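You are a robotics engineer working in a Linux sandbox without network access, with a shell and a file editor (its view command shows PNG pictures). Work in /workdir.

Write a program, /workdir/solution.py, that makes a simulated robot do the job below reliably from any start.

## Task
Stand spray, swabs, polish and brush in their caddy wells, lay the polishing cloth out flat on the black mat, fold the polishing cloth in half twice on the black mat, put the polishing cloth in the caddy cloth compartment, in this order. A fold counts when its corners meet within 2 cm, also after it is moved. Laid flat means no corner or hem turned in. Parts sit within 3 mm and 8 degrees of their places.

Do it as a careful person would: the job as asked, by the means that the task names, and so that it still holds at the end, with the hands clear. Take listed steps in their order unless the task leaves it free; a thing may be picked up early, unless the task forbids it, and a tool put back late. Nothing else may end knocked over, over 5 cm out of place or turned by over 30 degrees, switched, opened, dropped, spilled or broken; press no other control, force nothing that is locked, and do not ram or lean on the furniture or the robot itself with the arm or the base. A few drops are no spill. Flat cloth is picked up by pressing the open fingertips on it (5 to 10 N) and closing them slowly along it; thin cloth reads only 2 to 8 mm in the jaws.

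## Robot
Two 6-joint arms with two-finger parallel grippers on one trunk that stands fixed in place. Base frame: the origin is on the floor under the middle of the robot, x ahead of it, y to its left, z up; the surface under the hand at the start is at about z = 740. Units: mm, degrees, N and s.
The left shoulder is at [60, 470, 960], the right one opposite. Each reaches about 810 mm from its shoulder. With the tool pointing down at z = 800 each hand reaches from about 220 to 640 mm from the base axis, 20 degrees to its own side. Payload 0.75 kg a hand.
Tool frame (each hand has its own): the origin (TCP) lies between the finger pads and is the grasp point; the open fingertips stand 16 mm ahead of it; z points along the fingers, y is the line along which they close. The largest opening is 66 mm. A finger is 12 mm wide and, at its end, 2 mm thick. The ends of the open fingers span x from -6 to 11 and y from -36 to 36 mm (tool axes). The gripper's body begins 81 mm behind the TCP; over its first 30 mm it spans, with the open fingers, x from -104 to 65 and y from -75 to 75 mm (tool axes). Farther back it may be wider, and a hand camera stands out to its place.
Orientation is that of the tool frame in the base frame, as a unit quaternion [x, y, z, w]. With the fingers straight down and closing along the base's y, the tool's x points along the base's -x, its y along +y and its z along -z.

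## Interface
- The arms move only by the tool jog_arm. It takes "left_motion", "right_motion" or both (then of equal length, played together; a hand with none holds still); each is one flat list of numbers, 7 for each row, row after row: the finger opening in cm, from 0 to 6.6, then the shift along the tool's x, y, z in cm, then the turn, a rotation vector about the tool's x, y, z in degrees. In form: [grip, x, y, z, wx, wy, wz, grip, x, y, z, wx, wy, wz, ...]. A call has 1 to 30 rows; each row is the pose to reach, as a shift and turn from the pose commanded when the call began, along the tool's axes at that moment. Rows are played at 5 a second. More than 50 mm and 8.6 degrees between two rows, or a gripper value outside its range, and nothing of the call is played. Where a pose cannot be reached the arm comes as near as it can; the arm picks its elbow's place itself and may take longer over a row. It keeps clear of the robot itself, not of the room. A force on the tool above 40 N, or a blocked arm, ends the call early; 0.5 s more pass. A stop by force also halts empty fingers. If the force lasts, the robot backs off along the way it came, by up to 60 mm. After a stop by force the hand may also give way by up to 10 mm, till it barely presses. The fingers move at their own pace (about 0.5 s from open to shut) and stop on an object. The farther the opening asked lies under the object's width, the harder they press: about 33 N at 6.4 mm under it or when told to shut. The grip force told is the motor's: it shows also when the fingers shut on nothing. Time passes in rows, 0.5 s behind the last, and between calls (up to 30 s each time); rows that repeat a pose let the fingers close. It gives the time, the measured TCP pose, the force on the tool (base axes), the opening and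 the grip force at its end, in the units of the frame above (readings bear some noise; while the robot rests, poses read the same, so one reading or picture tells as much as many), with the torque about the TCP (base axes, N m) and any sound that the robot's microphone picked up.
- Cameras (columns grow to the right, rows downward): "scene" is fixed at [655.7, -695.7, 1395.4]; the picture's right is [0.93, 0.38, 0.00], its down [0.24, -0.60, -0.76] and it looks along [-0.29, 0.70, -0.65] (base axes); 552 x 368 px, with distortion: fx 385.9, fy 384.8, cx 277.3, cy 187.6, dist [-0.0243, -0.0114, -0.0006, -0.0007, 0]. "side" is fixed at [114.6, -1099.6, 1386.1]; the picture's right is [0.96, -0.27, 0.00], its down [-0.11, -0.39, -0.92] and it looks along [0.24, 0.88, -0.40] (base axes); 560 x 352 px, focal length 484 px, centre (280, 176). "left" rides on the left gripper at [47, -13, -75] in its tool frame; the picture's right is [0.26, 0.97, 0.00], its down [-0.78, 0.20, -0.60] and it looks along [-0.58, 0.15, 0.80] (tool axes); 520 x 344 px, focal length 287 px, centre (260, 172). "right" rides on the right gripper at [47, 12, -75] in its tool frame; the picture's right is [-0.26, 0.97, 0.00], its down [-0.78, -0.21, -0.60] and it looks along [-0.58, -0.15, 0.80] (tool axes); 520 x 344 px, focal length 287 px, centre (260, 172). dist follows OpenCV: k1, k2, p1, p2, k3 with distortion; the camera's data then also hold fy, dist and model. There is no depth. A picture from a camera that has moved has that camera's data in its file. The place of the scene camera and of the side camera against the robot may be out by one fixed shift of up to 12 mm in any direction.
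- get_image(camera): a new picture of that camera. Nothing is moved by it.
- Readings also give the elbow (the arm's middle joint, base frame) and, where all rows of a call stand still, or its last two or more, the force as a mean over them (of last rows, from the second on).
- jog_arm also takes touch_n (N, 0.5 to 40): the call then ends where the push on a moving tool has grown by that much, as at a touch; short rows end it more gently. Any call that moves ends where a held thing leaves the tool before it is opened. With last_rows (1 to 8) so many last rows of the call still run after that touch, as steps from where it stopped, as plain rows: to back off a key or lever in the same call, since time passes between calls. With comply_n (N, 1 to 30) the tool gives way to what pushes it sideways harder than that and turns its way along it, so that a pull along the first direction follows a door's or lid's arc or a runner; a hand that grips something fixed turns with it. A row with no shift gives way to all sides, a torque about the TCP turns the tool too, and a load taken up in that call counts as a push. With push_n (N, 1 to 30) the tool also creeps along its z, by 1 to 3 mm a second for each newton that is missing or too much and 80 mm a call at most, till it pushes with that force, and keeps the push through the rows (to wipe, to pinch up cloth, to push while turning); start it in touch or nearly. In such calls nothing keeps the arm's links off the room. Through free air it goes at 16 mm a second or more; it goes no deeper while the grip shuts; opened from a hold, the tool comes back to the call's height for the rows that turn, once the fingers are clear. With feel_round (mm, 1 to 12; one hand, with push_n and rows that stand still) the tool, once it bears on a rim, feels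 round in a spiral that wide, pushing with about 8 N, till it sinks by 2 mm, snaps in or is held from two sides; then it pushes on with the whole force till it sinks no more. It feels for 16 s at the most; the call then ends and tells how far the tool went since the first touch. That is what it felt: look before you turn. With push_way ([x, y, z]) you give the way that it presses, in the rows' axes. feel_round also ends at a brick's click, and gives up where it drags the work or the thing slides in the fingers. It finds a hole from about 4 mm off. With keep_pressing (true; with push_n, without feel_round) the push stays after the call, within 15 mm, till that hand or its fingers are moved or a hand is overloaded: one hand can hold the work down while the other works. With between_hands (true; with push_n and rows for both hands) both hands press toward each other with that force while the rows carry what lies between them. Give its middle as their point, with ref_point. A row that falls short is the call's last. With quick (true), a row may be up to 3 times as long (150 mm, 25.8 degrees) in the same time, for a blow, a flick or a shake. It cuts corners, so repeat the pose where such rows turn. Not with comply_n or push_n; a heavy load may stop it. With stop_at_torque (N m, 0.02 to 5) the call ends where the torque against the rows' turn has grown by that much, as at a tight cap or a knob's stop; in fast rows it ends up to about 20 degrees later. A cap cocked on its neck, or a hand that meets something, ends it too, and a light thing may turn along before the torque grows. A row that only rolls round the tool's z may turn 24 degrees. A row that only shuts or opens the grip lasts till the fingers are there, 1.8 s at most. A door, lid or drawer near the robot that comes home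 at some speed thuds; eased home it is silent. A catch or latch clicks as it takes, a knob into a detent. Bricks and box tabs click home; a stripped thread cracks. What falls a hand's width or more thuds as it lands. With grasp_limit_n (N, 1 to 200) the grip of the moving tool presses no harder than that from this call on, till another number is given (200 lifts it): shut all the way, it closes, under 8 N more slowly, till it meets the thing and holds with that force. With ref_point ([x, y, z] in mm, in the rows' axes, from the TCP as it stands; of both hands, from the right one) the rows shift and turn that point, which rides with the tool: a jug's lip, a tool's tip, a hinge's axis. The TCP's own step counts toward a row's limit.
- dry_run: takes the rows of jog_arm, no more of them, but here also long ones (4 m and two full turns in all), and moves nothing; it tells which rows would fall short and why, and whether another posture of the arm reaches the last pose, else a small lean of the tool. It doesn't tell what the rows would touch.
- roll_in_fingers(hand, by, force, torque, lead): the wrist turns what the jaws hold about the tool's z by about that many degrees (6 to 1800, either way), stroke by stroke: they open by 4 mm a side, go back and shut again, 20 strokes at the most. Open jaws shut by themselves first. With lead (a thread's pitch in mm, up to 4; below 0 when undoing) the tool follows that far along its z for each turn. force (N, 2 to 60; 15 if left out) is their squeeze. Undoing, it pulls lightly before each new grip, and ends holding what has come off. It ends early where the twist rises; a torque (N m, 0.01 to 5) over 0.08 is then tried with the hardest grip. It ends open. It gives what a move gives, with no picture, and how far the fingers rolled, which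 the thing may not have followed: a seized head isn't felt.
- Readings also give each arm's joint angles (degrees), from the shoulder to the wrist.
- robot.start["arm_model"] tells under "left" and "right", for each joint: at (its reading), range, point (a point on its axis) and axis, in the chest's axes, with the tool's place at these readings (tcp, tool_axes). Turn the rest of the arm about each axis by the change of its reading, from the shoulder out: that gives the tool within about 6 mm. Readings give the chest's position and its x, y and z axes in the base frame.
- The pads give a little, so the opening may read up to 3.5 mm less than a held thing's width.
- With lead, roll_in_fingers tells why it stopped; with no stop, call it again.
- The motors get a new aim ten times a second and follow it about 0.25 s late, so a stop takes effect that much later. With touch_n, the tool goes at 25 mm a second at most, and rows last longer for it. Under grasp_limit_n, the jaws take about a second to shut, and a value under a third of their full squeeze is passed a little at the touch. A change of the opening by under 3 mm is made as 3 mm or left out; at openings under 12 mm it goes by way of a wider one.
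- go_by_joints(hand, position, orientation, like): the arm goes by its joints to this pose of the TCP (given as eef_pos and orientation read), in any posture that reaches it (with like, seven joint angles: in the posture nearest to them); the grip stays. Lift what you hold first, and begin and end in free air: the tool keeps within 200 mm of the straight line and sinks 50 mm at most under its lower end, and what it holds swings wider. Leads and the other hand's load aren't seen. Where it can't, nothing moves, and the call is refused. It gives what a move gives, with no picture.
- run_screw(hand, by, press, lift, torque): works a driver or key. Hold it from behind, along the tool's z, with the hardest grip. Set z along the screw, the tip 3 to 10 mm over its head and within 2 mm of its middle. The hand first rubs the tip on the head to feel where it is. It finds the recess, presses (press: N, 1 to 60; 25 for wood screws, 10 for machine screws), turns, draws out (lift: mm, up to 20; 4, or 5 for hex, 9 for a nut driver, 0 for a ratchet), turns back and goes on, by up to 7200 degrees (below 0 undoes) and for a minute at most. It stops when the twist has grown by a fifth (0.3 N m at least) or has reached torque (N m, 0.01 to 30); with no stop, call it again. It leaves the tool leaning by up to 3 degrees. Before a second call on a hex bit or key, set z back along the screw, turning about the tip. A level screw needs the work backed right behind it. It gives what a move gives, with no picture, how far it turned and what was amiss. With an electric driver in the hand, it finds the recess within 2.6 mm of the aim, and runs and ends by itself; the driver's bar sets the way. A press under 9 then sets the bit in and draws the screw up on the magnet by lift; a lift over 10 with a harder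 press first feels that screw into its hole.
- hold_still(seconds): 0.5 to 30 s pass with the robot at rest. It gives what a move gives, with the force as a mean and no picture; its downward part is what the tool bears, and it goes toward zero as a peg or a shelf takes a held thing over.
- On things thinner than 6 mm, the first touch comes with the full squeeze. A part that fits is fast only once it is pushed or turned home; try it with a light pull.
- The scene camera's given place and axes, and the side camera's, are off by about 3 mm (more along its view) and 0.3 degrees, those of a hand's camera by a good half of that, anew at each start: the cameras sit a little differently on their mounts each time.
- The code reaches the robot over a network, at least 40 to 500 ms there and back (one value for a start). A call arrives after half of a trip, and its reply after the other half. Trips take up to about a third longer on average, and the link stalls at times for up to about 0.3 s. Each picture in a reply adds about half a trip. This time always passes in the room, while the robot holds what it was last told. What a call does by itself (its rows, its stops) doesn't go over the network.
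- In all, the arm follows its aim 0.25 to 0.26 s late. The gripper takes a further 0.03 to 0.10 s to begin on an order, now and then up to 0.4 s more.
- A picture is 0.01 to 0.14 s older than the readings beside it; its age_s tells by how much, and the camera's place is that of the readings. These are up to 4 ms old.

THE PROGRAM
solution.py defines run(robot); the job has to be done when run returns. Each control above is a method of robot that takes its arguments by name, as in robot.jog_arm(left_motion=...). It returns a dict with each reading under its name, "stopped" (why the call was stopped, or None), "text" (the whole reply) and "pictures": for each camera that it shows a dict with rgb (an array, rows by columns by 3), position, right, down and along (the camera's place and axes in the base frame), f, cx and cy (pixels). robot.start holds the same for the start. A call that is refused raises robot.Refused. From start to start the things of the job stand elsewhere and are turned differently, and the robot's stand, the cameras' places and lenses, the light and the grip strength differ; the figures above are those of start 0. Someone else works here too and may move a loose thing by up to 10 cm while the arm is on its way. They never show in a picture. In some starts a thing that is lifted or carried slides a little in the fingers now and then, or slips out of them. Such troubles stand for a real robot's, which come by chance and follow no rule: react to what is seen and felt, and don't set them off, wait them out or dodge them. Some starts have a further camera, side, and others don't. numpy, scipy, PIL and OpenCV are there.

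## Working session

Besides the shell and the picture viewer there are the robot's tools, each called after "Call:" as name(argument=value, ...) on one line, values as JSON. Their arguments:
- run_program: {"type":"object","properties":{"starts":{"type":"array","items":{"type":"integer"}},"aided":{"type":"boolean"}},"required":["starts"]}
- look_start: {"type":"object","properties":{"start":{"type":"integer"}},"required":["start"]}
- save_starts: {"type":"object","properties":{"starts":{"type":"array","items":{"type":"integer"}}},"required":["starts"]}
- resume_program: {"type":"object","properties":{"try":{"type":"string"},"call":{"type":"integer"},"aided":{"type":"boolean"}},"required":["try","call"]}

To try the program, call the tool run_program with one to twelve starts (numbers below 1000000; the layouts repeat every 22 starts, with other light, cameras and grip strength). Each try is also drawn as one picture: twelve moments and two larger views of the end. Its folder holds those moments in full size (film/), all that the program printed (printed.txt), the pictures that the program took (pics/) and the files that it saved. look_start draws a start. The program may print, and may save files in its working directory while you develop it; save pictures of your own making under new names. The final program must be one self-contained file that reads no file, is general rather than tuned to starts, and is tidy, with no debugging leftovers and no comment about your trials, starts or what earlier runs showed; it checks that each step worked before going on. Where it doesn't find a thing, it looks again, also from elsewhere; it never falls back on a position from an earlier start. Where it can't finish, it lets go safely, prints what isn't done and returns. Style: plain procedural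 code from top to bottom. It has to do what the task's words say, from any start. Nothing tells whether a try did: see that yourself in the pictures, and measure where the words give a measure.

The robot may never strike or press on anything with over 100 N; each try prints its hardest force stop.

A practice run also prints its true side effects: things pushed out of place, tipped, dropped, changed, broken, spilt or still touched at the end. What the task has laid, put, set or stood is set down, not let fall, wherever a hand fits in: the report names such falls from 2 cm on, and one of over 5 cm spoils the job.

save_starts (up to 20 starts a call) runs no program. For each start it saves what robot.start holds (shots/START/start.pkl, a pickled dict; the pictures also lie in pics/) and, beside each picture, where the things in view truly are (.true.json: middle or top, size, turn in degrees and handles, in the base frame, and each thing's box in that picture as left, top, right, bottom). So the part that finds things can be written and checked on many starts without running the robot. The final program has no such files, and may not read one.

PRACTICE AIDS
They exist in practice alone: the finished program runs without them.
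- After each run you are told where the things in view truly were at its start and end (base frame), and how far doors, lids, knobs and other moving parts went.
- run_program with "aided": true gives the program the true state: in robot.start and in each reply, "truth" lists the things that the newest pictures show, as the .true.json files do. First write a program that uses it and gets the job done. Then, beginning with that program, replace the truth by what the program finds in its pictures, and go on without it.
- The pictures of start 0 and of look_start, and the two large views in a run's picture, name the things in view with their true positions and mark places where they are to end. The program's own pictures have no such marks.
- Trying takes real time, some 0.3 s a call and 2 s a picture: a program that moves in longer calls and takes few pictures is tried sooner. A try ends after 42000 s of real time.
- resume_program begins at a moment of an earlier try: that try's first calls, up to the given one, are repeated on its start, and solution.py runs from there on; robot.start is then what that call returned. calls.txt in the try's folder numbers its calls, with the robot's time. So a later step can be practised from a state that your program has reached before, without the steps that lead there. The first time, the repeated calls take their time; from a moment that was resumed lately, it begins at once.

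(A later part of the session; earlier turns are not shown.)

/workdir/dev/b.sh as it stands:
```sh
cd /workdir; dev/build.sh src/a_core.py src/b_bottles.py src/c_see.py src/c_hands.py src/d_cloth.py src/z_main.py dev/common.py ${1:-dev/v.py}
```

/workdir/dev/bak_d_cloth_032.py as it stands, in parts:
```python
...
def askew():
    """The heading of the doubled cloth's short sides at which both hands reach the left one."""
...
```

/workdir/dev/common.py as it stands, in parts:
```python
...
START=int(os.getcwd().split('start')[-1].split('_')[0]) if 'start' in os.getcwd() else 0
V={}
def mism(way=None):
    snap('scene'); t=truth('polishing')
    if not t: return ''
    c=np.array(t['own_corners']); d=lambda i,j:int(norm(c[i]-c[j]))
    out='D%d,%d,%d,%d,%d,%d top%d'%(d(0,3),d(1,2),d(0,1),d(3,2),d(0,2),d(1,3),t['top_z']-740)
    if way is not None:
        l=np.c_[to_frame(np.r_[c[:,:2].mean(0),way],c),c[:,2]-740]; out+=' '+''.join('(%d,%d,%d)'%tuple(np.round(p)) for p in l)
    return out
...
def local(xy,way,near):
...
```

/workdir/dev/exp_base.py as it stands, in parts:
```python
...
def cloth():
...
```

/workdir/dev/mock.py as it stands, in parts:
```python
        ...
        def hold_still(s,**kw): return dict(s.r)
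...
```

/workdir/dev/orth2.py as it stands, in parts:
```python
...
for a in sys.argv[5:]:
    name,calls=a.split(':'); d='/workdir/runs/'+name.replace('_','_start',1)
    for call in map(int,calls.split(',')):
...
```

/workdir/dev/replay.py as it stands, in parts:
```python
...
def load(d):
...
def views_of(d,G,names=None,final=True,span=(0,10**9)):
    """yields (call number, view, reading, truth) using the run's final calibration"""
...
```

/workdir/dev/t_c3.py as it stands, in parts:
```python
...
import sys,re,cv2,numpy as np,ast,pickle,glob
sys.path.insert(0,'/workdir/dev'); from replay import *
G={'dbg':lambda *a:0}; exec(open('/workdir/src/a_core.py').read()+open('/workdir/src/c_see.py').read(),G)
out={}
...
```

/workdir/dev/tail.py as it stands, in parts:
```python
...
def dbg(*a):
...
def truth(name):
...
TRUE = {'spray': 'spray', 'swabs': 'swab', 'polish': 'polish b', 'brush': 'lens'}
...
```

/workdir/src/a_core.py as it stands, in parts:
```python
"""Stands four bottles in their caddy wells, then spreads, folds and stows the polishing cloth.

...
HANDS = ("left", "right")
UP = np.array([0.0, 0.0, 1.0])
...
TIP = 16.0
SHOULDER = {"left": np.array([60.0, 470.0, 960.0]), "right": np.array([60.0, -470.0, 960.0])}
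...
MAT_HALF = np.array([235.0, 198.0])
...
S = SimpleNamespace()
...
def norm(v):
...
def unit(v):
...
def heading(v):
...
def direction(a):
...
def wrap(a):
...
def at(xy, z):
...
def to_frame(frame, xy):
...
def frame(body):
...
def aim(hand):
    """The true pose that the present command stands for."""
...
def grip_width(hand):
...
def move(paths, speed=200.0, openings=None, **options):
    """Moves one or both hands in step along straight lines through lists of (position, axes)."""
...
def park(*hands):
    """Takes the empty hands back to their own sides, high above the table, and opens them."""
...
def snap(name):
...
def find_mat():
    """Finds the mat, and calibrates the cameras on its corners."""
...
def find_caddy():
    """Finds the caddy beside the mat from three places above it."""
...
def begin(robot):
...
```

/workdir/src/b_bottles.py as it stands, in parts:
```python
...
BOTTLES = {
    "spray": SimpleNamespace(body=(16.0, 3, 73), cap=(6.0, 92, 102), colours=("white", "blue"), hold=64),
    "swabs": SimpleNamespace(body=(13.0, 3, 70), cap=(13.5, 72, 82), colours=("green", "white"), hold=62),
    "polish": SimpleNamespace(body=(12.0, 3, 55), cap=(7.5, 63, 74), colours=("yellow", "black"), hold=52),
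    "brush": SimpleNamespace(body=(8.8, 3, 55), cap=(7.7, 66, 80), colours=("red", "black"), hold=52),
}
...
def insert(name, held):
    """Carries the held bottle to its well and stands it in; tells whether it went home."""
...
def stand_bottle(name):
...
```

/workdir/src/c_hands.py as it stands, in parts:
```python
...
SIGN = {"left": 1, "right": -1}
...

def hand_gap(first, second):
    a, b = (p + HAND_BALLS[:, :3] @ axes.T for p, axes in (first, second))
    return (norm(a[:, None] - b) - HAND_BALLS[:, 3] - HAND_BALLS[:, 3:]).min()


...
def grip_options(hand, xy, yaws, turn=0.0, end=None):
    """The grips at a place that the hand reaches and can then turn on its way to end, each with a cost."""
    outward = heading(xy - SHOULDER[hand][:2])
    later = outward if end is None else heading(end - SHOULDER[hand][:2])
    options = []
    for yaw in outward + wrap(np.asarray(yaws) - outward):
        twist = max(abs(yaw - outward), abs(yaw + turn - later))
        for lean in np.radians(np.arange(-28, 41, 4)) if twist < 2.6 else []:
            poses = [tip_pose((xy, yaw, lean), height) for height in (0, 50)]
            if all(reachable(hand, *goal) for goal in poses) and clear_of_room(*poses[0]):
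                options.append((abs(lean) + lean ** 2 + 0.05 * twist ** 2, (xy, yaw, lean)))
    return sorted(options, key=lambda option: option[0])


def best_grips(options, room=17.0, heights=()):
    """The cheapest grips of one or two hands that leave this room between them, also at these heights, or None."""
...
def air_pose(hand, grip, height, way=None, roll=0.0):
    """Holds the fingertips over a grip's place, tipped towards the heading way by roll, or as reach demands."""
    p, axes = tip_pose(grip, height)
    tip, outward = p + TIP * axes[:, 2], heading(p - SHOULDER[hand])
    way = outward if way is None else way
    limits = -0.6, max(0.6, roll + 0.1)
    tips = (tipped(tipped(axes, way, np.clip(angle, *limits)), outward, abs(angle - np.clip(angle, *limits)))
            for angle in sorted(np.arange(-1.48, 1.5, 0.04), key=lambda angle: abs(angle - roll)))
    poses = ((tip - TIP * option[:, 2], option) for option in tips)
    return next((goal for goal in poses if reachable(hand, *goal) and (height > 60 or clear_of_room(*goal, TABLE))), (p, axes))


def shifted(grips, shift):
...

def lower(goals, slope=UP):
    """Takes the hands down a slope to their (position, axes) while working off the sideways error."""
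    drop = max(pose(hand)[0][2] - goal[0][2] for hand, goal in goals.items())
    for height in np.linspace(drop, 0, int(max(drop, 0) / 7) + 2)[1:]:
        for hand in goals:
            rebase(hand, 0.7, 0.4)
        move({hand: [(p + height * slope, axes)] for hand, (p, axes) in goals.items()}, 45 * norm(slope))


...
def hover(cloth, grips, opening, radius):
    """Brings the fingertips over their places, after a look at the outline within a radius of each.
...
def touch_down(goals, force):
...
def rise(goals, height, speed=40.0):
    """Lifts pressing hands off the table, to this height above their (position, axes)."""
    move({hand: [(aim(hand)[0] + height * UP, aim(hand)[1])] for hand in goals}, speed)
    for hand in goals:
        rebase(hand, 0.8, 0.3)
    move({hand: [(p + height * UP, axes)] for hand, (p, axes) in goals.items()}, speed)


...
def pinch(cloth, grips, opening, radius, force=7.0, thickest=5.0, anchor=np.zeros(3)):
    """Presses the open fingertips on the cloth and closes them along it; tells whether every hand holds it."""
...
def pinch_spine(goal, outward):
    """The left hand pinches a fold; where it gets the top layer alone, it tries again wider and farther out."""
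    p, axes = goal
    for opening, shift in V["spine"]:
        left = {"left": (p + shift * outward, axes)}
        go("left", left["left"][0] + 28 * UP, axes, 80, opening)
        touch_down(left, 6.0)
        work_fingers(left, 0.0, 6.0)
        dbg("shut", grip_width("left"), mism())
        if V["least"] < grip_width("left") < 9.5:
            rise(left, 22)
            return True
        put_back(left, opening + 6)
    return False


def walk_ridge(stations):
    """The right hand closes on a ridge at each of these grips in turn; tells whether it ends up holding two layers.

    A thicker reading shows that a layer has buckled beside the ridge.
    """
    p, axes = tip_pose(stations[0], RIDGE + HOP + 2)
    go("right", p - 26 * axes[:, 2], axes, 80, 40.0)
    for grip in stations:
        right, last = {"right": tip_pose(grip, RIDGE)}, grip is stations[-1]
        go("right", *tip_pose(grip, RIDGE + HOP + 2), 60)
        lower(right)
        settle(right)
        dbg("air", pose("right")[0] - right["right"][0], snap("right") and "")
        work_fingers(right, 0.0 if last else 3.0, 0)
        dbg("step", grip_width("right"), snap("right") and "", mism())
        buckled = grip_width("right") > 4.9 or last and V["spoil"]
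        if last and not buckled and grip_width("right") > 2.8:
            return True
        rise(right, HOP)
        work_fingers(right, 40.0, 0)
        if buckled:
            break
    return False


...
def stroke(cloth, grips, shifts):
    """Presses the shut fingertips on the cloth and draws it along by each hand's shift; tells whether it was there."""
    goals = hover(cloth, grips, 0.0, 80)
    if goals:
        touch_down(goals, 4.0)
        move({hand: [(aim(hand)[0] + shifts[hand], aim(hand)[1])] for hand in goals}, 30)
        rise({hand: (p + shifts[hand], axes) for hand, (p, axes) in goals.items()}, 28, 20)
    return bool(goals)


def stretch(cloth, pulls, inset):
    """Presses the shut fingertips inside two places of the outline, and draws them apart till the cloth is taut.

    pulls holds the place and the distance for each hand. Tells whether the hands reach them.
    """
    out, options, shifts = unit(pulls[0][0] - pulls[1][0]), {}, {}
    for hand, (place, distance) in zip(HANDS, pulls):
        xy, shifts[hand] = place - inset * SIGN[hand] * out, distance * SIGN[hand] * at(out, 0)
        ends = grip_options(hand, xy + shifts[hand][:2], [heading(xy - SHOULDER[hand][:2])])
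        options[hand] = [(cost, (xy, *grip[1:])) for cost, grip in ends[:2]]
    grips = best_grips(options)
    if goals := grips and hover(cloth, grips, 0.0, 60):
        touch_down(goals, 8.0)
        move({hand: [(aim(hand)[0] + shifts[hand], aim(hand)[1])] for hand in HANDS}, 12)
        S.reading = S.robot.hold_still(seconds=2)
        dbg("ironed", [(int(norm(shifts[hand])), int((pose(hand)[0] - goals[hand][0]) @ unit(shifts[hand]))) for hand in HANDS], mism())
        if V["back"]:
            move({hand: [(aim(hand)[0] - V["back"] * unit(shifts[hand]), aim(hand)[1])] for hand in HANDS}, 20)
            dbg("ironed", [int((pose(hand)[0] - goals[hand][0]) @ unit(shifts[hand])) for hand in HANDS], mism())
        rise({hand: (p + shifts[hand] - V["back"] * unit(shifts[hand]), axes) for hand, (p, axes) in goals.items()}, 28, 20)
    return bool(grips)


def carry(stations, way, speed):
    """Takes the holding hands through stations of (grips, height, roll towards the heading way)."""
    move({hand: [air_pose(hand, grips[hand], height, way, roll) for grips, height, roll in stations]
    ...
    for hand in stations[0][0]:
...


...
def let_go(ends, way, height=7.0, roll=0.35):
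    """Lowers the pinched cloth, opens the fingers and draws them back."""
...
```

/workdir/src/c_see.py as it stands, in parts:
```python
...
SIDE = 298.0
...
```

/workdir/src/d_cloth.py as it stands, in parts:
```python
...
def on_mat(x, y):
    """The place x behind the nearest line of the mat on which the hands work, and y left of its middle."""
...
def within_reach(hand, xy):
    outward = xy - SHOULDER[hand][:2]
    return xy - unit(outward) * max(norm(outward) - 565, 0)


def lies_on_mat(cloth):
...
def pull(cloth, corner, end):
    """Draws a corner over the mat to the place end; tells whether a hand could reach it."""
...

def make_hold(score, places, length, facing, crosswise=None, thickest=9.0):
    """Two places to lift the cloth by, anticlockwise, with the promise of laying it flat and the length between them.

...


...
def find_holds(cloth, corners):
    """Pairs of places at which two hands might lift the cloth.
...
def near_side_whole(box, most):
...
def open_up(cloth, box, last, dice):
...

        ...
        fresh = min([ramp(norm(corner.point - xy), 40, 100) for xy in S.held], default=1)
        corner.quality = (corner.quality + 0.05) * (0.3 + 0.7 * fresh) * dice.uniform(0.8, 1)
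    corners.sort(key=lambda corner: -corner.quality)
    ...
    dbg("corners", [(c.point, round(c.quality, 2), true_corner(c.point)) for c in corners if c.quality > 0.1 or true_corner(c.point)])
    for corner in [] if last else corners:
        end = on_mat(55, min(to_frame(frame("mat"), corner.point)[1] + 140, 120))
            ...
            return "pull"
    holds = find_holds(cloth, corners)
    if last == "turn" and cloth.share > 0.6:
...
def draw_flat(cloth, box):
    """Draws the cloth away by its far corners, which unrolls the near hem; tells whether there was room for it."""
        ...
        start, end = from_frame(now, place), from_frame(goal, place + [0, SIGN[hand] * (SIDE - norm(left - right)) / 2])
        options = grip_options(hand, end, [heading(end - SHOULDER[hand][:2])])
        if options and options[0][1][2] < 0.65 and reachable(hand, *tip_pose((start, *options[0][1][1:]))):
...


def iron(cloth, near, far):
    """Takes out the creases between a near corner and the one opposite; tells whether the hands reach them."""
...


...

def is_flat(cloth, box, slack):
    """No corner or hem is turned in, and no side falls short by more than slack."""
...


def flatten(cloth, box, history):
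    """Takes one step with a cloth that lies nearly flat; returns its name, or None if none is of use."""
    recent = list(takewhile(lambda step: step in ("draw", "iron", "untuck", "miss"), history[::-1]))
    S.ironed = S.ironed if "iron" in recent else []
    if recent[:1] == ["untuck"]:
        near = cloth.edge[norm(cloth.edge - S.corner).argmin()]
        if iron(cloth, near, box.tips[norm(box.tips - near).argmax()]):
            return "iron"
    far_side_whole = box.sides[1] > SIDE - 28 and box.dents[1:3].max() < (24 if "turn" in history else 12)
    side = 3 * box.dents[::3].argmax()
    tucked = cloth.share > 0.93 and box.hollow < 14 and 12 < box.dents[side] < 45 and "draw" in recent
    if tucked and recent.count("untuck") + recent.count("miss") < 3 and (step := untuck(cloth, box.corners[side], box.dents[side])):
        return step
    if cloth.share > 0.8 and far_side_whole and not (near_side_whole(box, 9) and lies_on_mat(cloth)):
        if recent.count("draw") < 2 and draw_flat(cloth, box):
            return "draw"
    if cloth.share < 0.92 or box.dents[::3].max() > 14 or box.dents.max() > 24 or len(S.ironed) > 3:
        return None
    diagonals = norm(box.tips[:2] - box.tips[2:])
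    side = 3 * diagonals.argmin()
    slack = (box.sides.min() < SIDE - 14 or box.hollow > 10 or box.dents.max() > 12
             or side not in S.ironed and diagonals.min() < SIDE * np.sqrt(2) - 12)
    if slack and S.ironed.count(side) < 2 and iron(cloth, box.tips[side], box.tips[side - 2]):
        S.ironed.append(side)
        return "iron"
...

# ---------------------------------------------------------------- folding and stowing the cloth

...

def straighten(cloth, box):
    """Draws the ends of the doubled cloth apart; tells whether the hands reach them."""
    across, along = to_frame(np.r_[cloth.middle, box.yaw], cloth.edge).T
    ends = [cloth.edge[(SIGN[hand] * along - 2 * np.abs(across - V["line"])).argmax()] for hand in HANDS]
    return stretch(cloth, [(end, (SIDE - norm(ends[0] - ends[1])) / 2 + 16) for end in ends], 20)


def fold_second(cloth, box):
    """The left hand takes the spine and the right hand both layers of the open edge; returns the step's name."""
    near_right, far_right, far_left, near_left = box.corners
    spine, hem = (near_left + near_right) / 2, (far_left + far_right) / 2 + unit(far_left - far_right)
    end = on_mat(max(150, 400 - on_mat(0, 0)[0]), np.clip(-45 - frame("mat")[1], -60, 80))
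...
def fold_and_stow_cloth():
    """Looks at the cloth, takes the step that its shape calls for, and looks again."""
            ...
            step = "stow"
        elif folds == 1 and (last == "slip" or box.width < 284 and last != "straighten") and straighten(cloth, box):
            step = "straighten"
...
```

View /workdir/view/a.png

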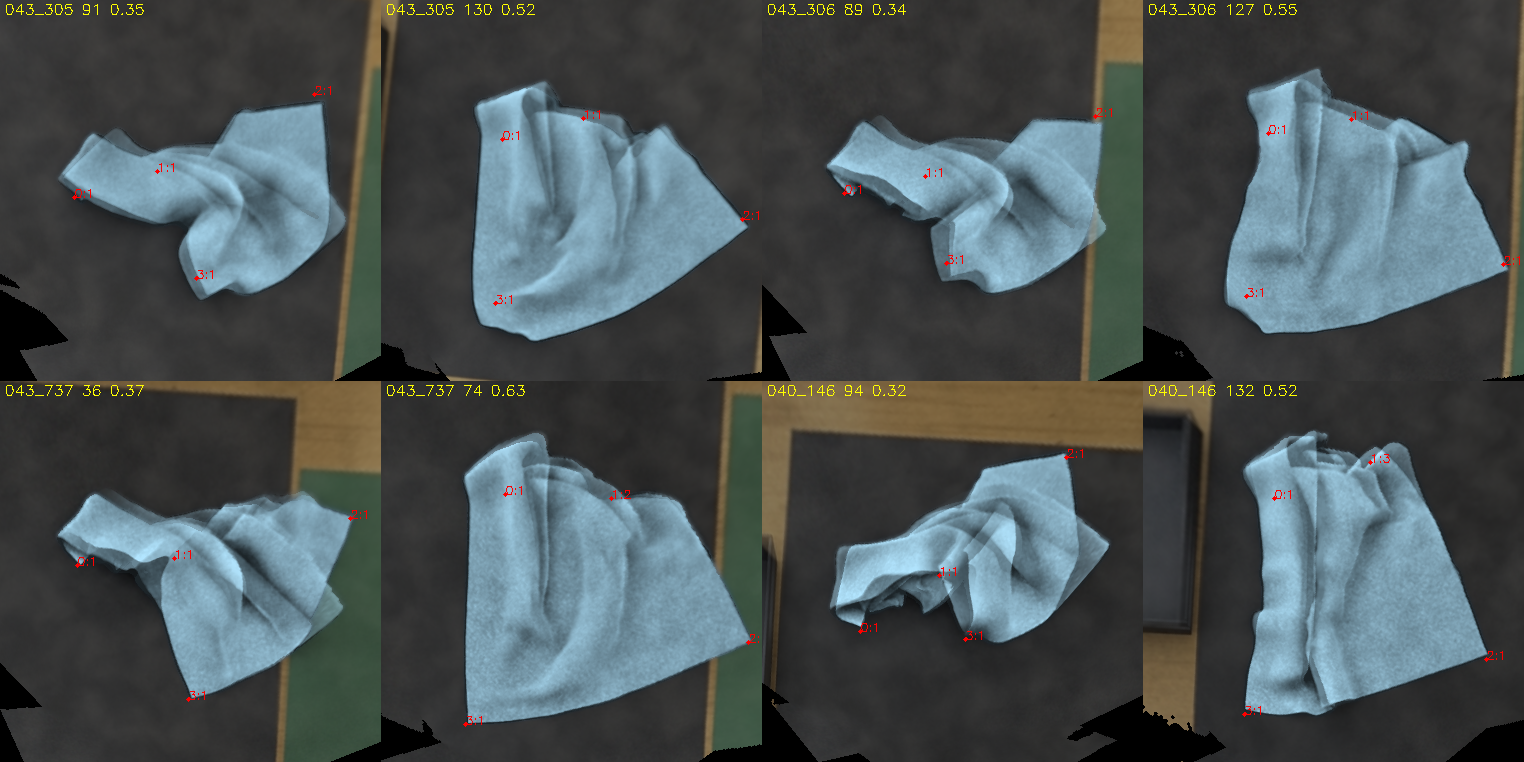

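```bash
cd /workdir; cat dev/t_c3c.py | cut -c1-260; cat > dev/lobe.py <<'E'
"""lobe.py run:call ...: crops round true corner 3 in the 4 views"""
import sys,cv2,numpy as np
sys.path.insert(0,'/workdir/dev'); from replay import *
G={'dbg':lambda *a:0}; exec(open('/workdir/src/a_core.py').read()+open('/workdir/src/c_see.py').read(),G); rows=[]
for a in sys.argv[1:]:
    name,call=a.split(':'); d='/workdir/runs/'+name.replace('_','_start',1); call=int(call); row=[]
    vs=list(views_of(d,G,('left','right'),span=(call-16,call)))[-4:]
    t=next(v[3]['polishing cloth'] for v in vs if 'polishing cloth' in v[3]); c=np.array(t['own_corners'][3])
    for _,v,_,_ in vs:
        p=G['project'](v,c[None])[0]; im=cv2.getRectSubPix(np.ascontiguousarray(v.raw[...,::-1]),(96,84),tuple(map(float,p))).astype(np.float32)
        L=im.mean(2); k=im[...,0]-im[...,2]>25; e=np.clip(175+(L-np.median(L[k]))*2.2,30,255); im=np.where(k[...,None],np.stack([e,e*.9,e*.7],-1),im)
        im=cv2.resize(im.astype(np.uint8),None,fx=3.5,fy=3.5,interpolation=cv2.INTER_CUBIC); cv2.circle(im,(168,147),2,(0,0,255),-1); cv2.putText(im,name+' '+v.name,(3,12),0,0.45,(0,255,255),1); row.append(im)
    rows.append(np.hstack(row))
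cv2.imwrite('view/a.png',np.vstack(rows))
E
python3 dev/lobe.py 043_305:91 043_306:89 040_146:94
```

```text
import pickle,numpy as np
O={**pickle.load(open('view/c3a.pkl','rb')),**pickle.load(open('view/c3b.pkl','rb'))}; n=np.linalg.norm; out=''
for name in sorted({k[0] for k in O if k[1]=='pull'},key=lambda s:int(s[4:])%22):
    cl,cs,T,_=O[name,'pull']; cs=sorted(cs,key=lambda c:-c.quality); p=min(cs,key=lambda c:n(c.point-T[2,:2])); N=len(cl.edge)
    c=next((c for c in cs if abs((p.index-c.index)%N-298+15)<35),None)
    out+=f" {int(name[4:])%22}:{c and int(n(c.point-T[3,:2]))}{'!' if c and c.quality<0.75 else ''}"
    if c and c.quality<0.75: out+='(%d)'%np.degrees((c.bisector-np.arctan2(*(p.point-c.point)[::-1])))
print(out)
```

View /workdir/view/a.png

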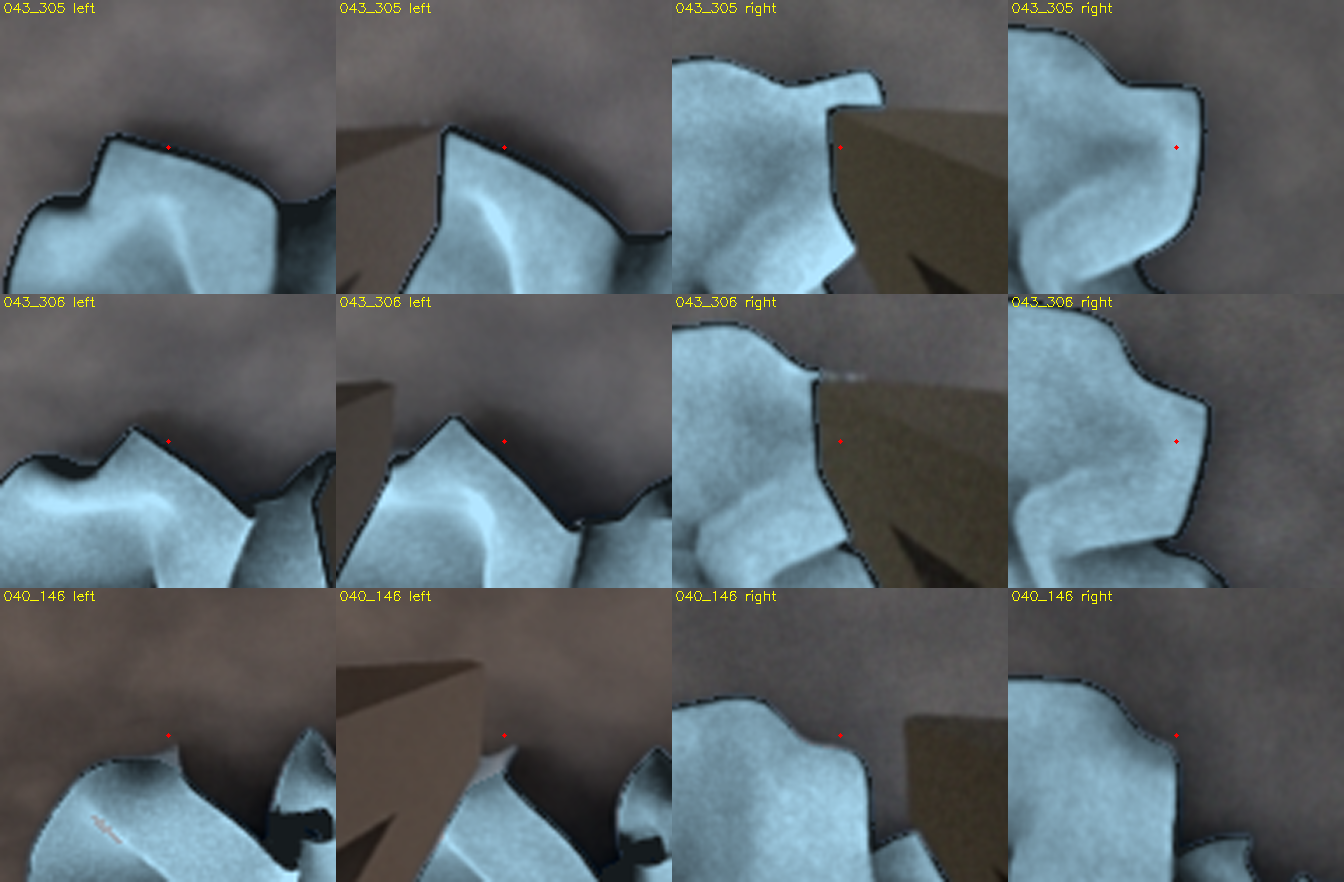

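```bash
cd /workdir; cat dev/t_c3.py | cut -c1-330; echo; cat dev/t_c3b.py | cut -c1-300
```

```text
"""caches outline + corners of the first two SEE states of each run"""
import sys,re,cv2,numpy as np,ast,pickle,glob
sys.path.insert(0,'/workdir/dev'); from replay import *
G={'dbg':lambda *a:0}; exec(open('/workdir/src/a_core.py').read()+open('/workdir/src/c_see.py').read(),G)
out={}
for d in sys.argv[2:]:
    try:
        ms=list(re.finditer(r'\[(\d+) t\d+\] SEE (\S+) s([\d.]+) .* top(\d+) .*\((\[\[.*\]\])',open(d+'/dbg.txt').read()))[:2]
        for m in ms:
            call=int(m[1]); vs=[v[1] for v in list(views_of(d,G,('left','right'),span=(call-11,call)))[-4:]]
            cl=G['map_cloth'](vs); cs=G['find_corners'](cl)
            lines=cl.edge[:,None]-cl.inward[:,None]*np.arange(-3,20,1.0)[:,None]; L=G['cloth_layers'](vs,lines,742.); cl.halo=np.nansum(np.fmax.reduce(L)-np.fmin.reduce(L),1)
            cl.views=None; out[d[5:].replace('start',''),m[2]]=(cl,cs,np.array(ast.literal_eval(m[5])),G['S'].x.copy())
    except Exception as e: print(d,repr(e)[:80])
pickle.dump(out,open(sys.argv[1],'wb'))

import pickle,numpy as np
O={**pickle.load(open('view/c3a.pkl','rb')),**pickle.load(open('view/c3b.pkl','rb'))}; n=np.linalg.norm
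for name in sorted({k[0] for k in O},key=lambda s:int(s[4:])%22):
    out='%2d %-8s'%(int(name[4:])%22,name)
    for st in ('-','pull'):
        if (name,st) not in O: continue
        cl,cs,T,_=O[name,st]; a=max([c for c in cs if n(c.point-T[3,:2])<45] or cs[:1],key=lambda c:c.quality); b=min(cs,key=lambda c:n(c.point-T[2,:2])); N=len(cl.edge)
        out+=' | off%2d q%.2f halo%4.1f'%(n(a.point-T[3,:2]),a.quality,cl.halo[(a.index+np.arange(-25,45))%N].mean())
        if st=='pull': out+=' arc%d chord%d q2 %.2f'%((b.index-a.index)%N,n(a.point-b.point),b.quality)
    print(out)
```

```bash
cd /workdir; (python3 dev/t_c3.py view/c3c.pkl runs/043_start3* runs/041_* runs/040_start146 runs/043_start728 runs/043_start737 2>&1 | tail -3); cat > dev/t_c3d.py <<'E'
import pickle,numpy as np
O={}
for f in 'abc': O.update(pickle.load(open(f'view/c3{f}.pkl','rb')))
n=np.linalg.norm; R={}
for name in sorted({k[0] for k in O if k[1]=='-'},key=lambda s:int(s[4:])%22):
    cl,cs,T,_=O[name,'-']; N=len(cl.edge)
    cs=[c for c in sorted(cs,key=lambda c:-c.quality) if (cl.middle-c.point)[0]>max(0.65*n(cl.middle-c.point),55)]
    if not cs: R.setdefault(int(name[4:])%22,[]).append('none'); continue
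    a=cs[0]; v=cl.middle-a.point; hd=lambda v:np.degrees(np.arctan2(v[1],v[0]))
    near=cl.edge[n(cl.edge-a.point)<70]
    R.setdefault(int(name[4:])%22,[]).append('%d(%d,%d) q%.2f H%.1f b%d m%d'%(len(cs),*(T[3,:2]-a.point),a.quality,cl.halo[(a.index+np.arange(-35,35))%N].mean(),np.degrees(a.bisector),hd(v)))
for k,v in R.items(): print(k,' | '.join(v[:9 if k in(19,20) else 4]))
E
python3 dev/t_c3d.py
```

```text
0 1(1,-1) q0.59 H1.0 b-51 m-24 | 1(1,-1) q0.66 H0.9 b-54 m-25 | 1(0,-1) q0.64 H1.1 b-53 m-22 | 1(0,0) q0.61 H0.8 b-52 m-24
1 1(3,2) q0.65 H1.3 b-32 m-17 | 1(3,3) q0.67 H1.2 b-32 m-16
2 1(2,1) q0.79 H0.8 b-30 m-8 | 1(2,0) q0.74 H0.8 b-29 m-10 | 1(2,2) q0.83 H0.8 b-29 m-10 | 1(2,1) q0.83 H0.7 b-28 m-10
3 1(-4,0) q0.62 H0.9 b-7 m7 | 1(-4,0) q0.66 H0.7 b-6 m7
4 1(3,0) q0.73 H0.6 b-13 m-6 | 1(3,0) q0.67 H0.6 b-15 m-6
5 2(-20,33) q0.11 H3.6 b39 m33 | 2(-21,34) q0.12 H2.6 b41 m33 | 2(-22,34) q0.08 H2.5 b42 m33
6 1(0,3) q0.74 H0.9 b-15 m0 | 1(2,3) q0.86 H1.2 b-16 m0
7 1(-5,-1) q0.67 H0.7 b-20 m-10 | 1(-5,-1) q0.67 H1.0 b-20 m-10
8 1(-1,-2) q0.77 H0.4 b-21 m-4 | 1(-1,-1) q0.72 H0.6 b-21 m-4
9 1(6,6) q0.90 H1.5 b-43 m-23 | 1(5,4) q0.91 H2.0 b-44 m-24
10 1(1,-3) q0.91 H0.9 b-20 m-9 | 1(1,-4) q0.94 H1.5 b-20 m-10
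11 1(0,2) q0.83 H1.0 b-25 m-14 | 1(0,3) q0.82 H1.4 b-25 m-14 | 1(0,3) q0.81 H0.8 b-26 m-14 | 1(-1,2) q0.76 H1.3 b-25 m-15
12 1(0,2) q0.71 H0.7 b-12 m5 | 1(0,1) q0.69 H0.6 b-12 m6
13 1(-1,0) q0.86 H0.5 b-21 m-8 | 1(-1,0) q0.78 H0.5 b-21 m-8
14 3(6,31) q0.18 H2.4 b-3 m10 | 3(-22,-41) q0.24 H8.1 b-21 m-41
15 1(-2,2) q0.87 H1.0 b8 m17 | 1(-2,2) q0.88 H0.5 b9 m17
16 1(1,-3) q0.92 H1.6 b-25 m-9 | 1(1,-3) q0.90 H1.3 b-23 m-9
17 1(0,4) q0.73 H1.1 b-29 m-18 | 1(0,4) q0.69 H1.1 b-30 m-19
18 1(0,1) q0.89 H1.1 b-20 m-8 | 1(0,1) q0.87 H1.9 b-20 m-8
19 2(20,7) q0.33 H6.7 b-19 m-13 | 2(19,7) q0.36 H6.1 b-21 m-13 | 2(20,7) q0.29 H6.6 b-20 m-13 | 2(20,8) q0.20 H6.8 b-19 m-12 | 2(19,9) q0.22 H7.5 b-19 m-12 | 2(20,8) q0.21 H7.0 b-20 m-13 | 2(20,8) q0.34 H5.8 b-19 m-12 | 2(20,8) q0.30 H5.7 b-20 m-12 | 2(19,7) q0.31 H6.7 b-20 m-13
20 2(33,38) q0.36 H5.0 b-23 m-3 | 2(32,39) q0.32 H2.9 b-20 m-2 | 2(33,38) q0.36 H4.1 b-22 m-3 | 2(32,38) q0.32 H4.7 b-22 m-3 | 2(32,38) q0.33 H4.5 b-22 m-3 | 2(32,40) q0.31 H4.3 b-19 m-2 | 2(32,37) q0.30 H3.0 b-22 m-3 | 2(31,40) q0.24 H4.2 b-18 m-1 | 2(33,37) q0.41 H4.5 b-23 m-3
21 2(27,34) q0.26 H2.1 b-16 m-5 | 2(28,33) q0.28 H2.2 b-17 m-5 | 1(29,33) q0.26 H2.3 b-17 m-6
```

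```bash
cd /workdir; grep -E "\] (SEE|shut|TRY|step|half|hang|lay)" runs/043_start737/dbg.txt | tail -13 | cut -c1-150; for r in 042_start596 042_start605 042_start627 042_start693; do grep -E "\] (hang|lay)" runs/$r/dbg.txt | tail -2 | cut -c1-150; done;  python3 dev/near.py view/a.png 3 0,0,520,344 1.0 right 'runs/043_start737:half|lay \[3' 'runs/042_start627:half|lay \[3' 'runs/042_start605:half|lay \[2.9' 
```

```text
[462 t638] SEE slip s0.42 158x261 S148,225,150,258 d5,1,0,9 h8 o0.42 D2,5,223,224,225,223 top35 | -36.64 [-76.3  -9.4] ([[525, -48, 743], [391, -227, 
[493 t684] SEE straighten s0.52 155x304 S148,301,151,294 d2,3,3,3 h4 o0.51 D2,5,297,297,298,296 top7 | -35.43 [-69.9  -8.3] ([[547, -10, 743], [373, -
[509 t702] shut 2.70 D2,5,295,296,295,295 top18
[524 t728] shut 3.90 D2,5,294,294,295,293 top17
[529 t733] TRY tip 41 [39, 68, 96, 124] D2,5,283,284,283,283 top39
[540 t750] step 4.30  D2,5,265,268,268,265 top39
[554 t770] step 3.10  D2,5,257,261,260,258 top40
[568 t790] step 3.10  D2,6,230,235,235,231 top41
[580 t804] step 3.90  D2,5,221,223,223,221 top44
[582 t804] half [3.5, 3.9]  D2,5,221,223,223,221 top44
[587 t814] hang [3.5, 3.9] D11,12,32,28,27,36 top182 (-14,5,46)(17,2,56)(13,-2,45)(-15,-5,41)
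[592 t821] lay [3.5, 3.9] D18,8,13,22,14,22 top43 (-6,4,1)(1,5,13)(7,6,7)(-2,-14,1)
[611 t845] SEE fold2 s0.27 158x155 S151,146,155,143 d3,9,3,3 h1 o0.26 D18,7,12,21,12,21 top16 (-5,5,1)(2,4,11)(7,4,5)(-4,-14,1) | 191.93 [-110.    25.
[328 t454] hang [3.2, 3.5] D9,16,19,21,27,18 top192 (-9,9,55)(9,2,58)(9,-11,48)(-9,0,55)
[333 t461] lay [3.2, 3.5] D7,13,11,14,21,8 top54 (-8,4,1)(3,4,4)(9,-7,2)(-4,-1,1)
[378 t489] hang [2.9, 3.6] D4,12,28,19,17,31 top187 (-10,0,52)(15,3,65)(7,0,56)(-11,-3,49)
[383 t495] lay [2.9, 3.4] D6,6,8,7,6,11 top50 (-3,-2,1)(-2,4,7)(2,2,2)(3,-5,2)
[385 t504] hang [3.1, 3.7] D14,12,19,17,17,27 top187 (-6,7,53)(13,1,55)(5,-6,48)(-12,-2,44)
[390 t510] lay [3.0, 3.7] D17,7,13,3,15,10 top49 (-11,3,2)(1,3,7)(4,-2,3)(5,-5,2)
[530 t730] hang [3.4, 3.9] D3,15,36,25,25,36 top177 (-14,-2,33)(17,4,50)(11,-1,37)(-13,-1,30)
[535 t736] lay [3.4, 3.9] D10,11,10,8,10,16 top34 (-4,-3,1)(-6,4,8)(4,3,3)(6,-5,1)
```

```bash
cd /workdir; for f in c_hands d_cloth; do cp src/$f.py dev/bak_${f}_043.py; done
python3 - <<'E'
p='src/d_cloth.py'; s=open(p).read()
def cut(s,a,b,new=''):
    i=s.index(a); j=s.index(b,i); return s[:i]+new+s[j:]
s=cut(s,'def iron(','def is_flat(')
s=cut(s,'def flatten(','# ---------------------------------------------------------------- folding','''def flatten(cloth, box, history):
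    """Takes one step with a cloth that lies nearly flat; returns its name, or None if none is of use.

    Ironing takes out the creases between the ends of the shorter diagonal.
    """
    recent = list(takewhile(lambda step: step in ("draw", "iron"), history[::-1]))
    S.ironed = S.ironed if "iron" in recent else []
    far_side_whole = box.sides[1] > SIDE - 28 and box.dents[1:3].max() < (24 if "turn" in history else 12)
    if cloth.share > 0.8 and far_side_whole and not (near_side_whole(box, 9) and lies_on_mat(cloth)):
        if recent.count("draw") < 2 and draw_flat(cloth, box):
            return "draw"
    if cloth.share < 0.92 or box.dents[::3].max() > 14 or box.dents.max() > 24:
        return None
    diagonals = norm(box.tips[:2] - box.tips[2:])
    right = diagonals.argmin()
    slack = (box.sides.min() < SIDE - 14 or box.hollow > 10 or box.dents.max() > 12
             or right not in S.ironed and diagonals.min() < SIDE * np.sqrt(2) - 10)
    if slack and S.ironed.count(right) < 2 and stretch(cloth, box.tips[[right + 2, right]], 9, 24):
        S.ironed.append(right)
        return "iron"
    return None


''')
s=cut(s,'def straighten(','def fold_second(','''def straighten(cloth, box):
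    """Draws the ends of the doubled cloth apart, nearer to its shorter side; tells whether the hands reach them."""
    across, along = to_frame(np.r_[cloth.middle, box.yaw], cloth.edge).T
    for line in (np.clip(2 * (box.sides[3] - box.sides[1]), -40, 25), 0):
        ends = cloth.edge[[(SIGN[hand] * along - 2 * np.abs(across - line)).argmax() for hand in HANDS]]
        if stretch(cloth, ends, 20, (SIDE - norm(ends[0] - ends[1])) / 2 + 20):
            return True
    return False


''')
s=s.replace('def make_hold(','''def uncurl(cloth, corner):
    """Draws the cloth inward from a blunt tip, so that a corner that is curled under there trails out.

    Tells whether a hand could reach it.
    """
    inward = direction(corner.bisector)
    lobe = cloth.edge[norm(cloth.edge - corner.point) < 75]
    xy = lobe[lobe @ inward < min(lobe @ inward) + 30].mean(0) + V["depth"] * inward
    dbg("TRY uncurl", int(np.degrees(corner.bisector)), local(xy, corner.bisector, corner.point))
    for hand in HANDS[::-1]:
        if V["how"] == "pinch":
            grips = best_grips({hand: grip_options(hand, xy, [corner.bisector + np.pi / 2, corner.bisector - np.pi / 2])})
            if grips and pinch(cloth, grips, 35.0, 90, thickest=9):
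                carry([(shifted(grips, -30 * inward), 75, 0)], None, 60)
                dbg("TRY lifted", local(xy, corner.bisector, corner.point))
                carry([(shifted(grips, V["far"] * inward), 20, 0)], None, 40)
                let_go(shifted(grips, V["far"] * inward), corner.bisector + np.pi)
        elif grips := best_grips({hand: grip_options(hand, xy, [heading(xy - SHOULDER[hand][:2])])}):
            stroke(cloth, grips, {hand: V["far"] * at(direction(corner.bisector + V["turn"]), 0)})
        if grips:
            dbg("TRY after", local(xy, corner.bisector, corner.point))
            return True
    return False


def make_hold(''',1)
s=s.replace('''        corner.quality = (corner.quality + 0.05)''','''        corner.blunt = corner.quality < 0.5
        corner.quality = (corner.quality + 0.05)''')
s=cut(s,'    for corner in [] if last else corners:','    holds = find_holds(','''    for corner in corners if last in (None, "uncurl") else []:
        inward = cloth.middle - corner.point
        if inward[0] > max(0.65 * norm(inward), 55 if last is None else 35):
            if corner.blunt and last is None and uncurl(cloth, corner):
                return "uncurl"
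            if pull(cloth, corner, on_mat(55, min(to_frame(frame("mat"), corner.point)[1] + 140, 120))):
                return "pull"
''')
s=s.replace('''(last == "slip" or box.width < 284 and last != "straighten") and straighten(cloth, box):''','''(last == "slip" or box.sides[1::2].min() < 286 and history[-2:] != 2 * ["straighten"]) and straighten(cloth, box):''')
open(p,'w').write(s)
p='src/c_hands.py'; s=open(p).read()
s=cut(s,'def stretch(','def carry(','''def stretch(cloth, places, inset, distance):
    """Presses the shut fingertips inside a left and a right place of the outline, and draws each out by distance.

    They ease off before they rise, or the cloth would be left askew. Tells whether the hands reach the places.
    """
    out, options = at(unit(places[0] - places[1]), 0), {}
    for hand, place in zip(HANDS, places):
        xy, end = (place + (share * distance - inset) * SIGN[hand] * out[:2] for share in (0, 0.8))
        options[hand] = [(cost, (xy, *grip[1:])) for cost, grip in grip_options(hand, end, [outward(hand, xy)])[:2]]
    grips = best_grips(options)
    if goals := grips and hover(cloth, grips, 0.0, 60):
        touch_down(goals, 8.0)
        nudge({hand: distance * SIGN[hand] * out for hand in HANDS}, 12)
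        S.reading = S.robot.hold_still(seconds=2)
        dbg("ironed", mism())
        nudge({hand: -11 * SIGN[hand] * out for hand in HANDS}, 20)
        rise({hand: (p + (distance - 11) * SIGN[hand] * out, axes) for hand, (p, axes) in goals.items()}, 28, 20)
    return bool(grips)


''')
s=s.replace('def lower(','''def nudge(shifts, speed):
    """Moves each hand by its shift."""
    move({hand: [(aim(hand)[0] + shift, aim(hand)[1])] for hand, shift in shifts.items()}, speed)


def lower(''',1)
s=s.replace('''    move({hand: [(aim(hand)[0] + height * UP, aim(hand)[1])] for hand in goals}, speed)
''','''    nudge({hand: height * UP for hand in goals}, speed)
''')
s=s.replace('''        move({hand: [(aim(hand)[0] + shifts[hand], aim(hand)[1])] for hand in goals}, 30)
''','''        nudge(shifts, 30)
''')
s=s.replace('def hand_gap(','''def outward(hand, xy):
    """The heading from the hand's shoulder to a place."""
    return heading(xy[:2] - SHOULDER[hand][:2])


def hand_gap(''',1)
s=s.replace('''    outward = heading(xy - SHOULDER[hand][:2])
    later = outward if end is None else heading(end - SHOULDER[hand][:2])
    options = []
    for yaw in outward + wrap(np.asarray(yaws) - outward):
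        twist = max(abs(yaw - outward), abs(yaw + turn - later))''','''    now, later, options = outward(hand, xy), outward(hand, xy if end is None else end), []
    for yaw in now + wrap(np.asarray(yaws) - now):
        twist = max(abs(yaw - now), abs(yaw + turn - later))''')
s=s.replace('''    tip, outward = p + TIP * axes[:, 2], heading(p - SHOULDER[hand])
    way = outward if way is None else way''','''    tip, out = p + TIP * axes[:, 2], outward(hand, p)
    way = out if way is None else way''').replace('*limits)), outward, abs(','*limits)), out, abs(')
s=s.replace('V["spine"]','((35.0, 3), (35.0, 5), (50.0, 4))').replace('V["least"]','2.95').replace('grip_width("right") > 4.9 or last and V["spoil"]','grip_width("right") > 5.15')
open(p,'w').write(s)
p='src/d_cloth.py'; s=open(p).read()
s=s.replace('[heading(xy - SHOULDER[hand][:2])]','[outward(hand, xy)]').replace('[heading(end - SHOULDER[hand][:2])]','[outward(hand, end)]')
s=s.replace('''    outward = xy - SHOULDER[hand][:2]
    return xy - unit(outward) * max(norm(outward) - 565, 0)''','''    arm = xy - SHOULDER[hand][:2]
    return xy - unit(arm) * max(norm(arm) - 565, 0)''')
open(p,'w').write(s)
E
grep -n "outward\|nudge" src/a_core.py src/b_bottles.py src/c_see.py | head; grep -n "outward" src/c_hands.py | cut -c1-110
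cat > dev/v.py <<'E'
STARTS=[371,372,393,394,415,416,379,388,395,374,382,386]
def variant(k):
    V.update(steps=16,depth=32,far=55,how='press',turn=0)
    V.update([dict(),dict(far=70,depth=40,turn=-0.35),dict(how='pinch',depth=45,far=40),{},{},{}][k//2])
    dbg('variant',V)
def stop_here(history,cloth,box):
    return len(_LOG)>560
def run(robot):
    begin(robot); variant(STARTS.index(START))
    park(*HANDS); find_mat(); find_caddy(); snap('scene')
    near={n:truth(TRUE[n]) and (np.abs(to_frame(frame('mat'),truth(TRUE[n])['centre']))<MAT_HALF+45).all() for n in BOTTLES}
    for n in BOTTLES:
        if near[n]: stand_bottle(n)
    fold_and_stow_cloth()
E
python3 -c "print([s%22 for s in [371,372,393,394,415,416,379,388,395,374,382,386]])"
cat > dev/t_c3e.py <<'E'
import pickle,numpy as np
O={}
for f in 'abc': O.update(pickle.load(open(f'view/c3{f}.pkl','rb')))
n=lambda v:np.linalg.norm(v,axis=-1); R={}
for name in sorted({k[0] for k in O if k[1]=='-'},key=lambda s:int(s[4:])%22):
    cl,cs,T,_=O[name,'-']
    for a in [c for c in cs if (cl.middle-c.point)[0]>max(0.65*n(cl.middle-c.point),55) and c.quality<0.5]:
        u=np.array([np.cos(a.bisector),np.sin(a.bisector)]); lobe=cl.edge[n(cl.edge-a.point)<75]; xy=lobe[lobe@u<min(lobe@u)+30].mean(0)+32*u; d=T[3,:2]-xy
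        R.setdefault(int(name[4:])%22,[]).append('q%.2f b%d c3(%d,%d)'%(a.quality,np.degrees(a.bisector),d@u,u[0]*d[1]-u[1]*d[0]))
for k,v in R.items(): print(k,' | '.join(v[:7]))
E
python3 dev/t_c3e.py
```

```text
src/a_core.py:118:    outward = heading(point - SHOULDER[hand])
src/a_core.py:119:    return rot(lean * np.array([np.sin(outward), -np.cos(outward), 0])) @ tool_axes(yaw)
src/a_core.py:361:    """Points on a rectangle's sides, with their outward normals."""
src/a_core.py:392:    """The landmarks' pixels and their outward normals in the picture."""
src/b_bottles.py:94:            outward = np.cos(angle) * towards + sign * np.sin(angle) * side
src/b_bottles.py:95:            rows += [(foot + h * axis + radius * outward, axis, -outward) for h in np.linspace(low + 2, top - 2, 10 + 5 * end)]
src/b_bottles.py:97:            outward = end * (np.cos(angle) * towards + np.sin(angle) * side)
src/b_bottles.py:98:            rim = foot + (1.5 if end > 0 else top - 0.3) * axis + (radius - 0.2) * outward
src/b_bottles.py:99:            rows.append((rim, np.cross(axis, outward), -outward))
src/b_bottles.py:176:    outward = heading(point - SHOULDER["left"])
15:def outward(hand, xy):
47:    now, later, options = outward(hand, xy), outward(hand, xy if end is None else end), []
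76:    tip, out = p + TIP * axes[:, 2], outward(hand, p)
216:def pinch_spine(goal, outward):
220:        left = {"left": (p + shift * outward, axes)}
300:        options[hand] = [(cost, (xy, *grip[1:])) for cost, grip in grip_options(hand, end, [outward(hand, 
[19, 20, 19, 20, 19, 20, 5, 14, 21, 0, 8, 12]
5 q0.11 b39 c3(-40,50) | q0.01 b-6 c3(-58,0) | q0.12 b41 c3(-39,52) | q0.02 b-5 c3(-56,0) | q0.08 b42 c3(-38,51) | q0.02 b-5 c3(-55,2)
14 q0.15 b-27 c3(-3,-98) | q0.03 b-60 c3(-10,-59) | q0.18 b-3 c3(-42,34) | q0.24 b-21 c3(-18,-97) | q0.03 b-65 c3(-2,-57) | q0.14 b-5 c3(-44,31)
19 q0.14 b0 c3(-24,44) | q0.28 b-19 c3(-32,25) | q0.12 b2 c3(-24,47) | q0.31 b-20 c3(-33,24) | q0.12 b0 c3(-25,46) | q0.22 b-19 c3(-33,26) | q0.11 b3 c3(-22,49)
20 q0.07 b-45 c3(-41,2) | q0.21 b-19 c3(-29,41) | q0.05 b-44 c3(-40,5) | q0.24 b-18 c3(-27,41) | q0.03 b-43 c3(-41,5) | q0.41 b-23 c3(-31,37) | q0.04 b-47 c3(-42,1)
21 q0.01 b-63 c3(-47,-12) | q0.26 b-16 c3(-30,45) | q0.26 b-17 c3(-30,45) | q0.01 b-64 c3(-46,-13) | q0.28 b-17 c3(-30,44)
```

```bash
cd /workdir; cat > dev/t_c3e.py <<'E'
import pickle,numpy as np,cv2
from scipy.ndimage import gaussian_filter1d
O={}
for f in 'abc': O.update(pickle.load(open(f'view/c3{f}.pkl','rb')))
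n=lambda v:np.linalg.norm(v,axis=-1); R={}
for name in sorted({k[0] for k in O if k[1]=='-'},key=lambda s:int(s[4:])%22):
    cl,cs,T,_=O[name,'-']; lay=int(name[4:])%22
    if lay not in (5,14,19,20,21) or len(R.setdefault(lay,[]))>=2: continue
    im=np.zeros((300,300,3),np.uint8); P=lambda p:tuple(np.int32((150-1.3*(p[1]-T[3,1]),230-1.3*(p[0]-T[3,0]))))
    h=gaussian_filter1d(cl.halo,3,mode='wrap')
    for p,u,v in zip(cl.edge,cl.inward,h): cv2.line(im,P(p),P(p-u*v),(120,120,120)); cv2.circle(im,P(p),0,(255,255,255))
    cv2.circle(im,P(T[3]),3,(0,0,255),-1); cv2.circle(im,P(cl.middle),3,(255,0,0),-1); cv2.putText(im,f'{lay} {name}',(3,290),0,0.5,(0,255,255))
    for a in [c for c in cs if (cl.middle-c.point)[0]>max(0.65*n(cl.middle-c.point),55)]:
        cv2.line(im,P(a.point),P(a.point+20*np.array([np.cos(a.bisector),np.sin(a.bisector)])),(0,255,0)); cv2.putText(im,'%.2f'%a.quality,P(a.point-[12,0]),0,0.35,(0,255,0))
    R[lay].append(im)
cv2.imwrite('view/a.png',np.hstack([np.vstack(v) for v in R.values()]))
E
python3 dev/t_c3e.py
```

```text
(no output)
```

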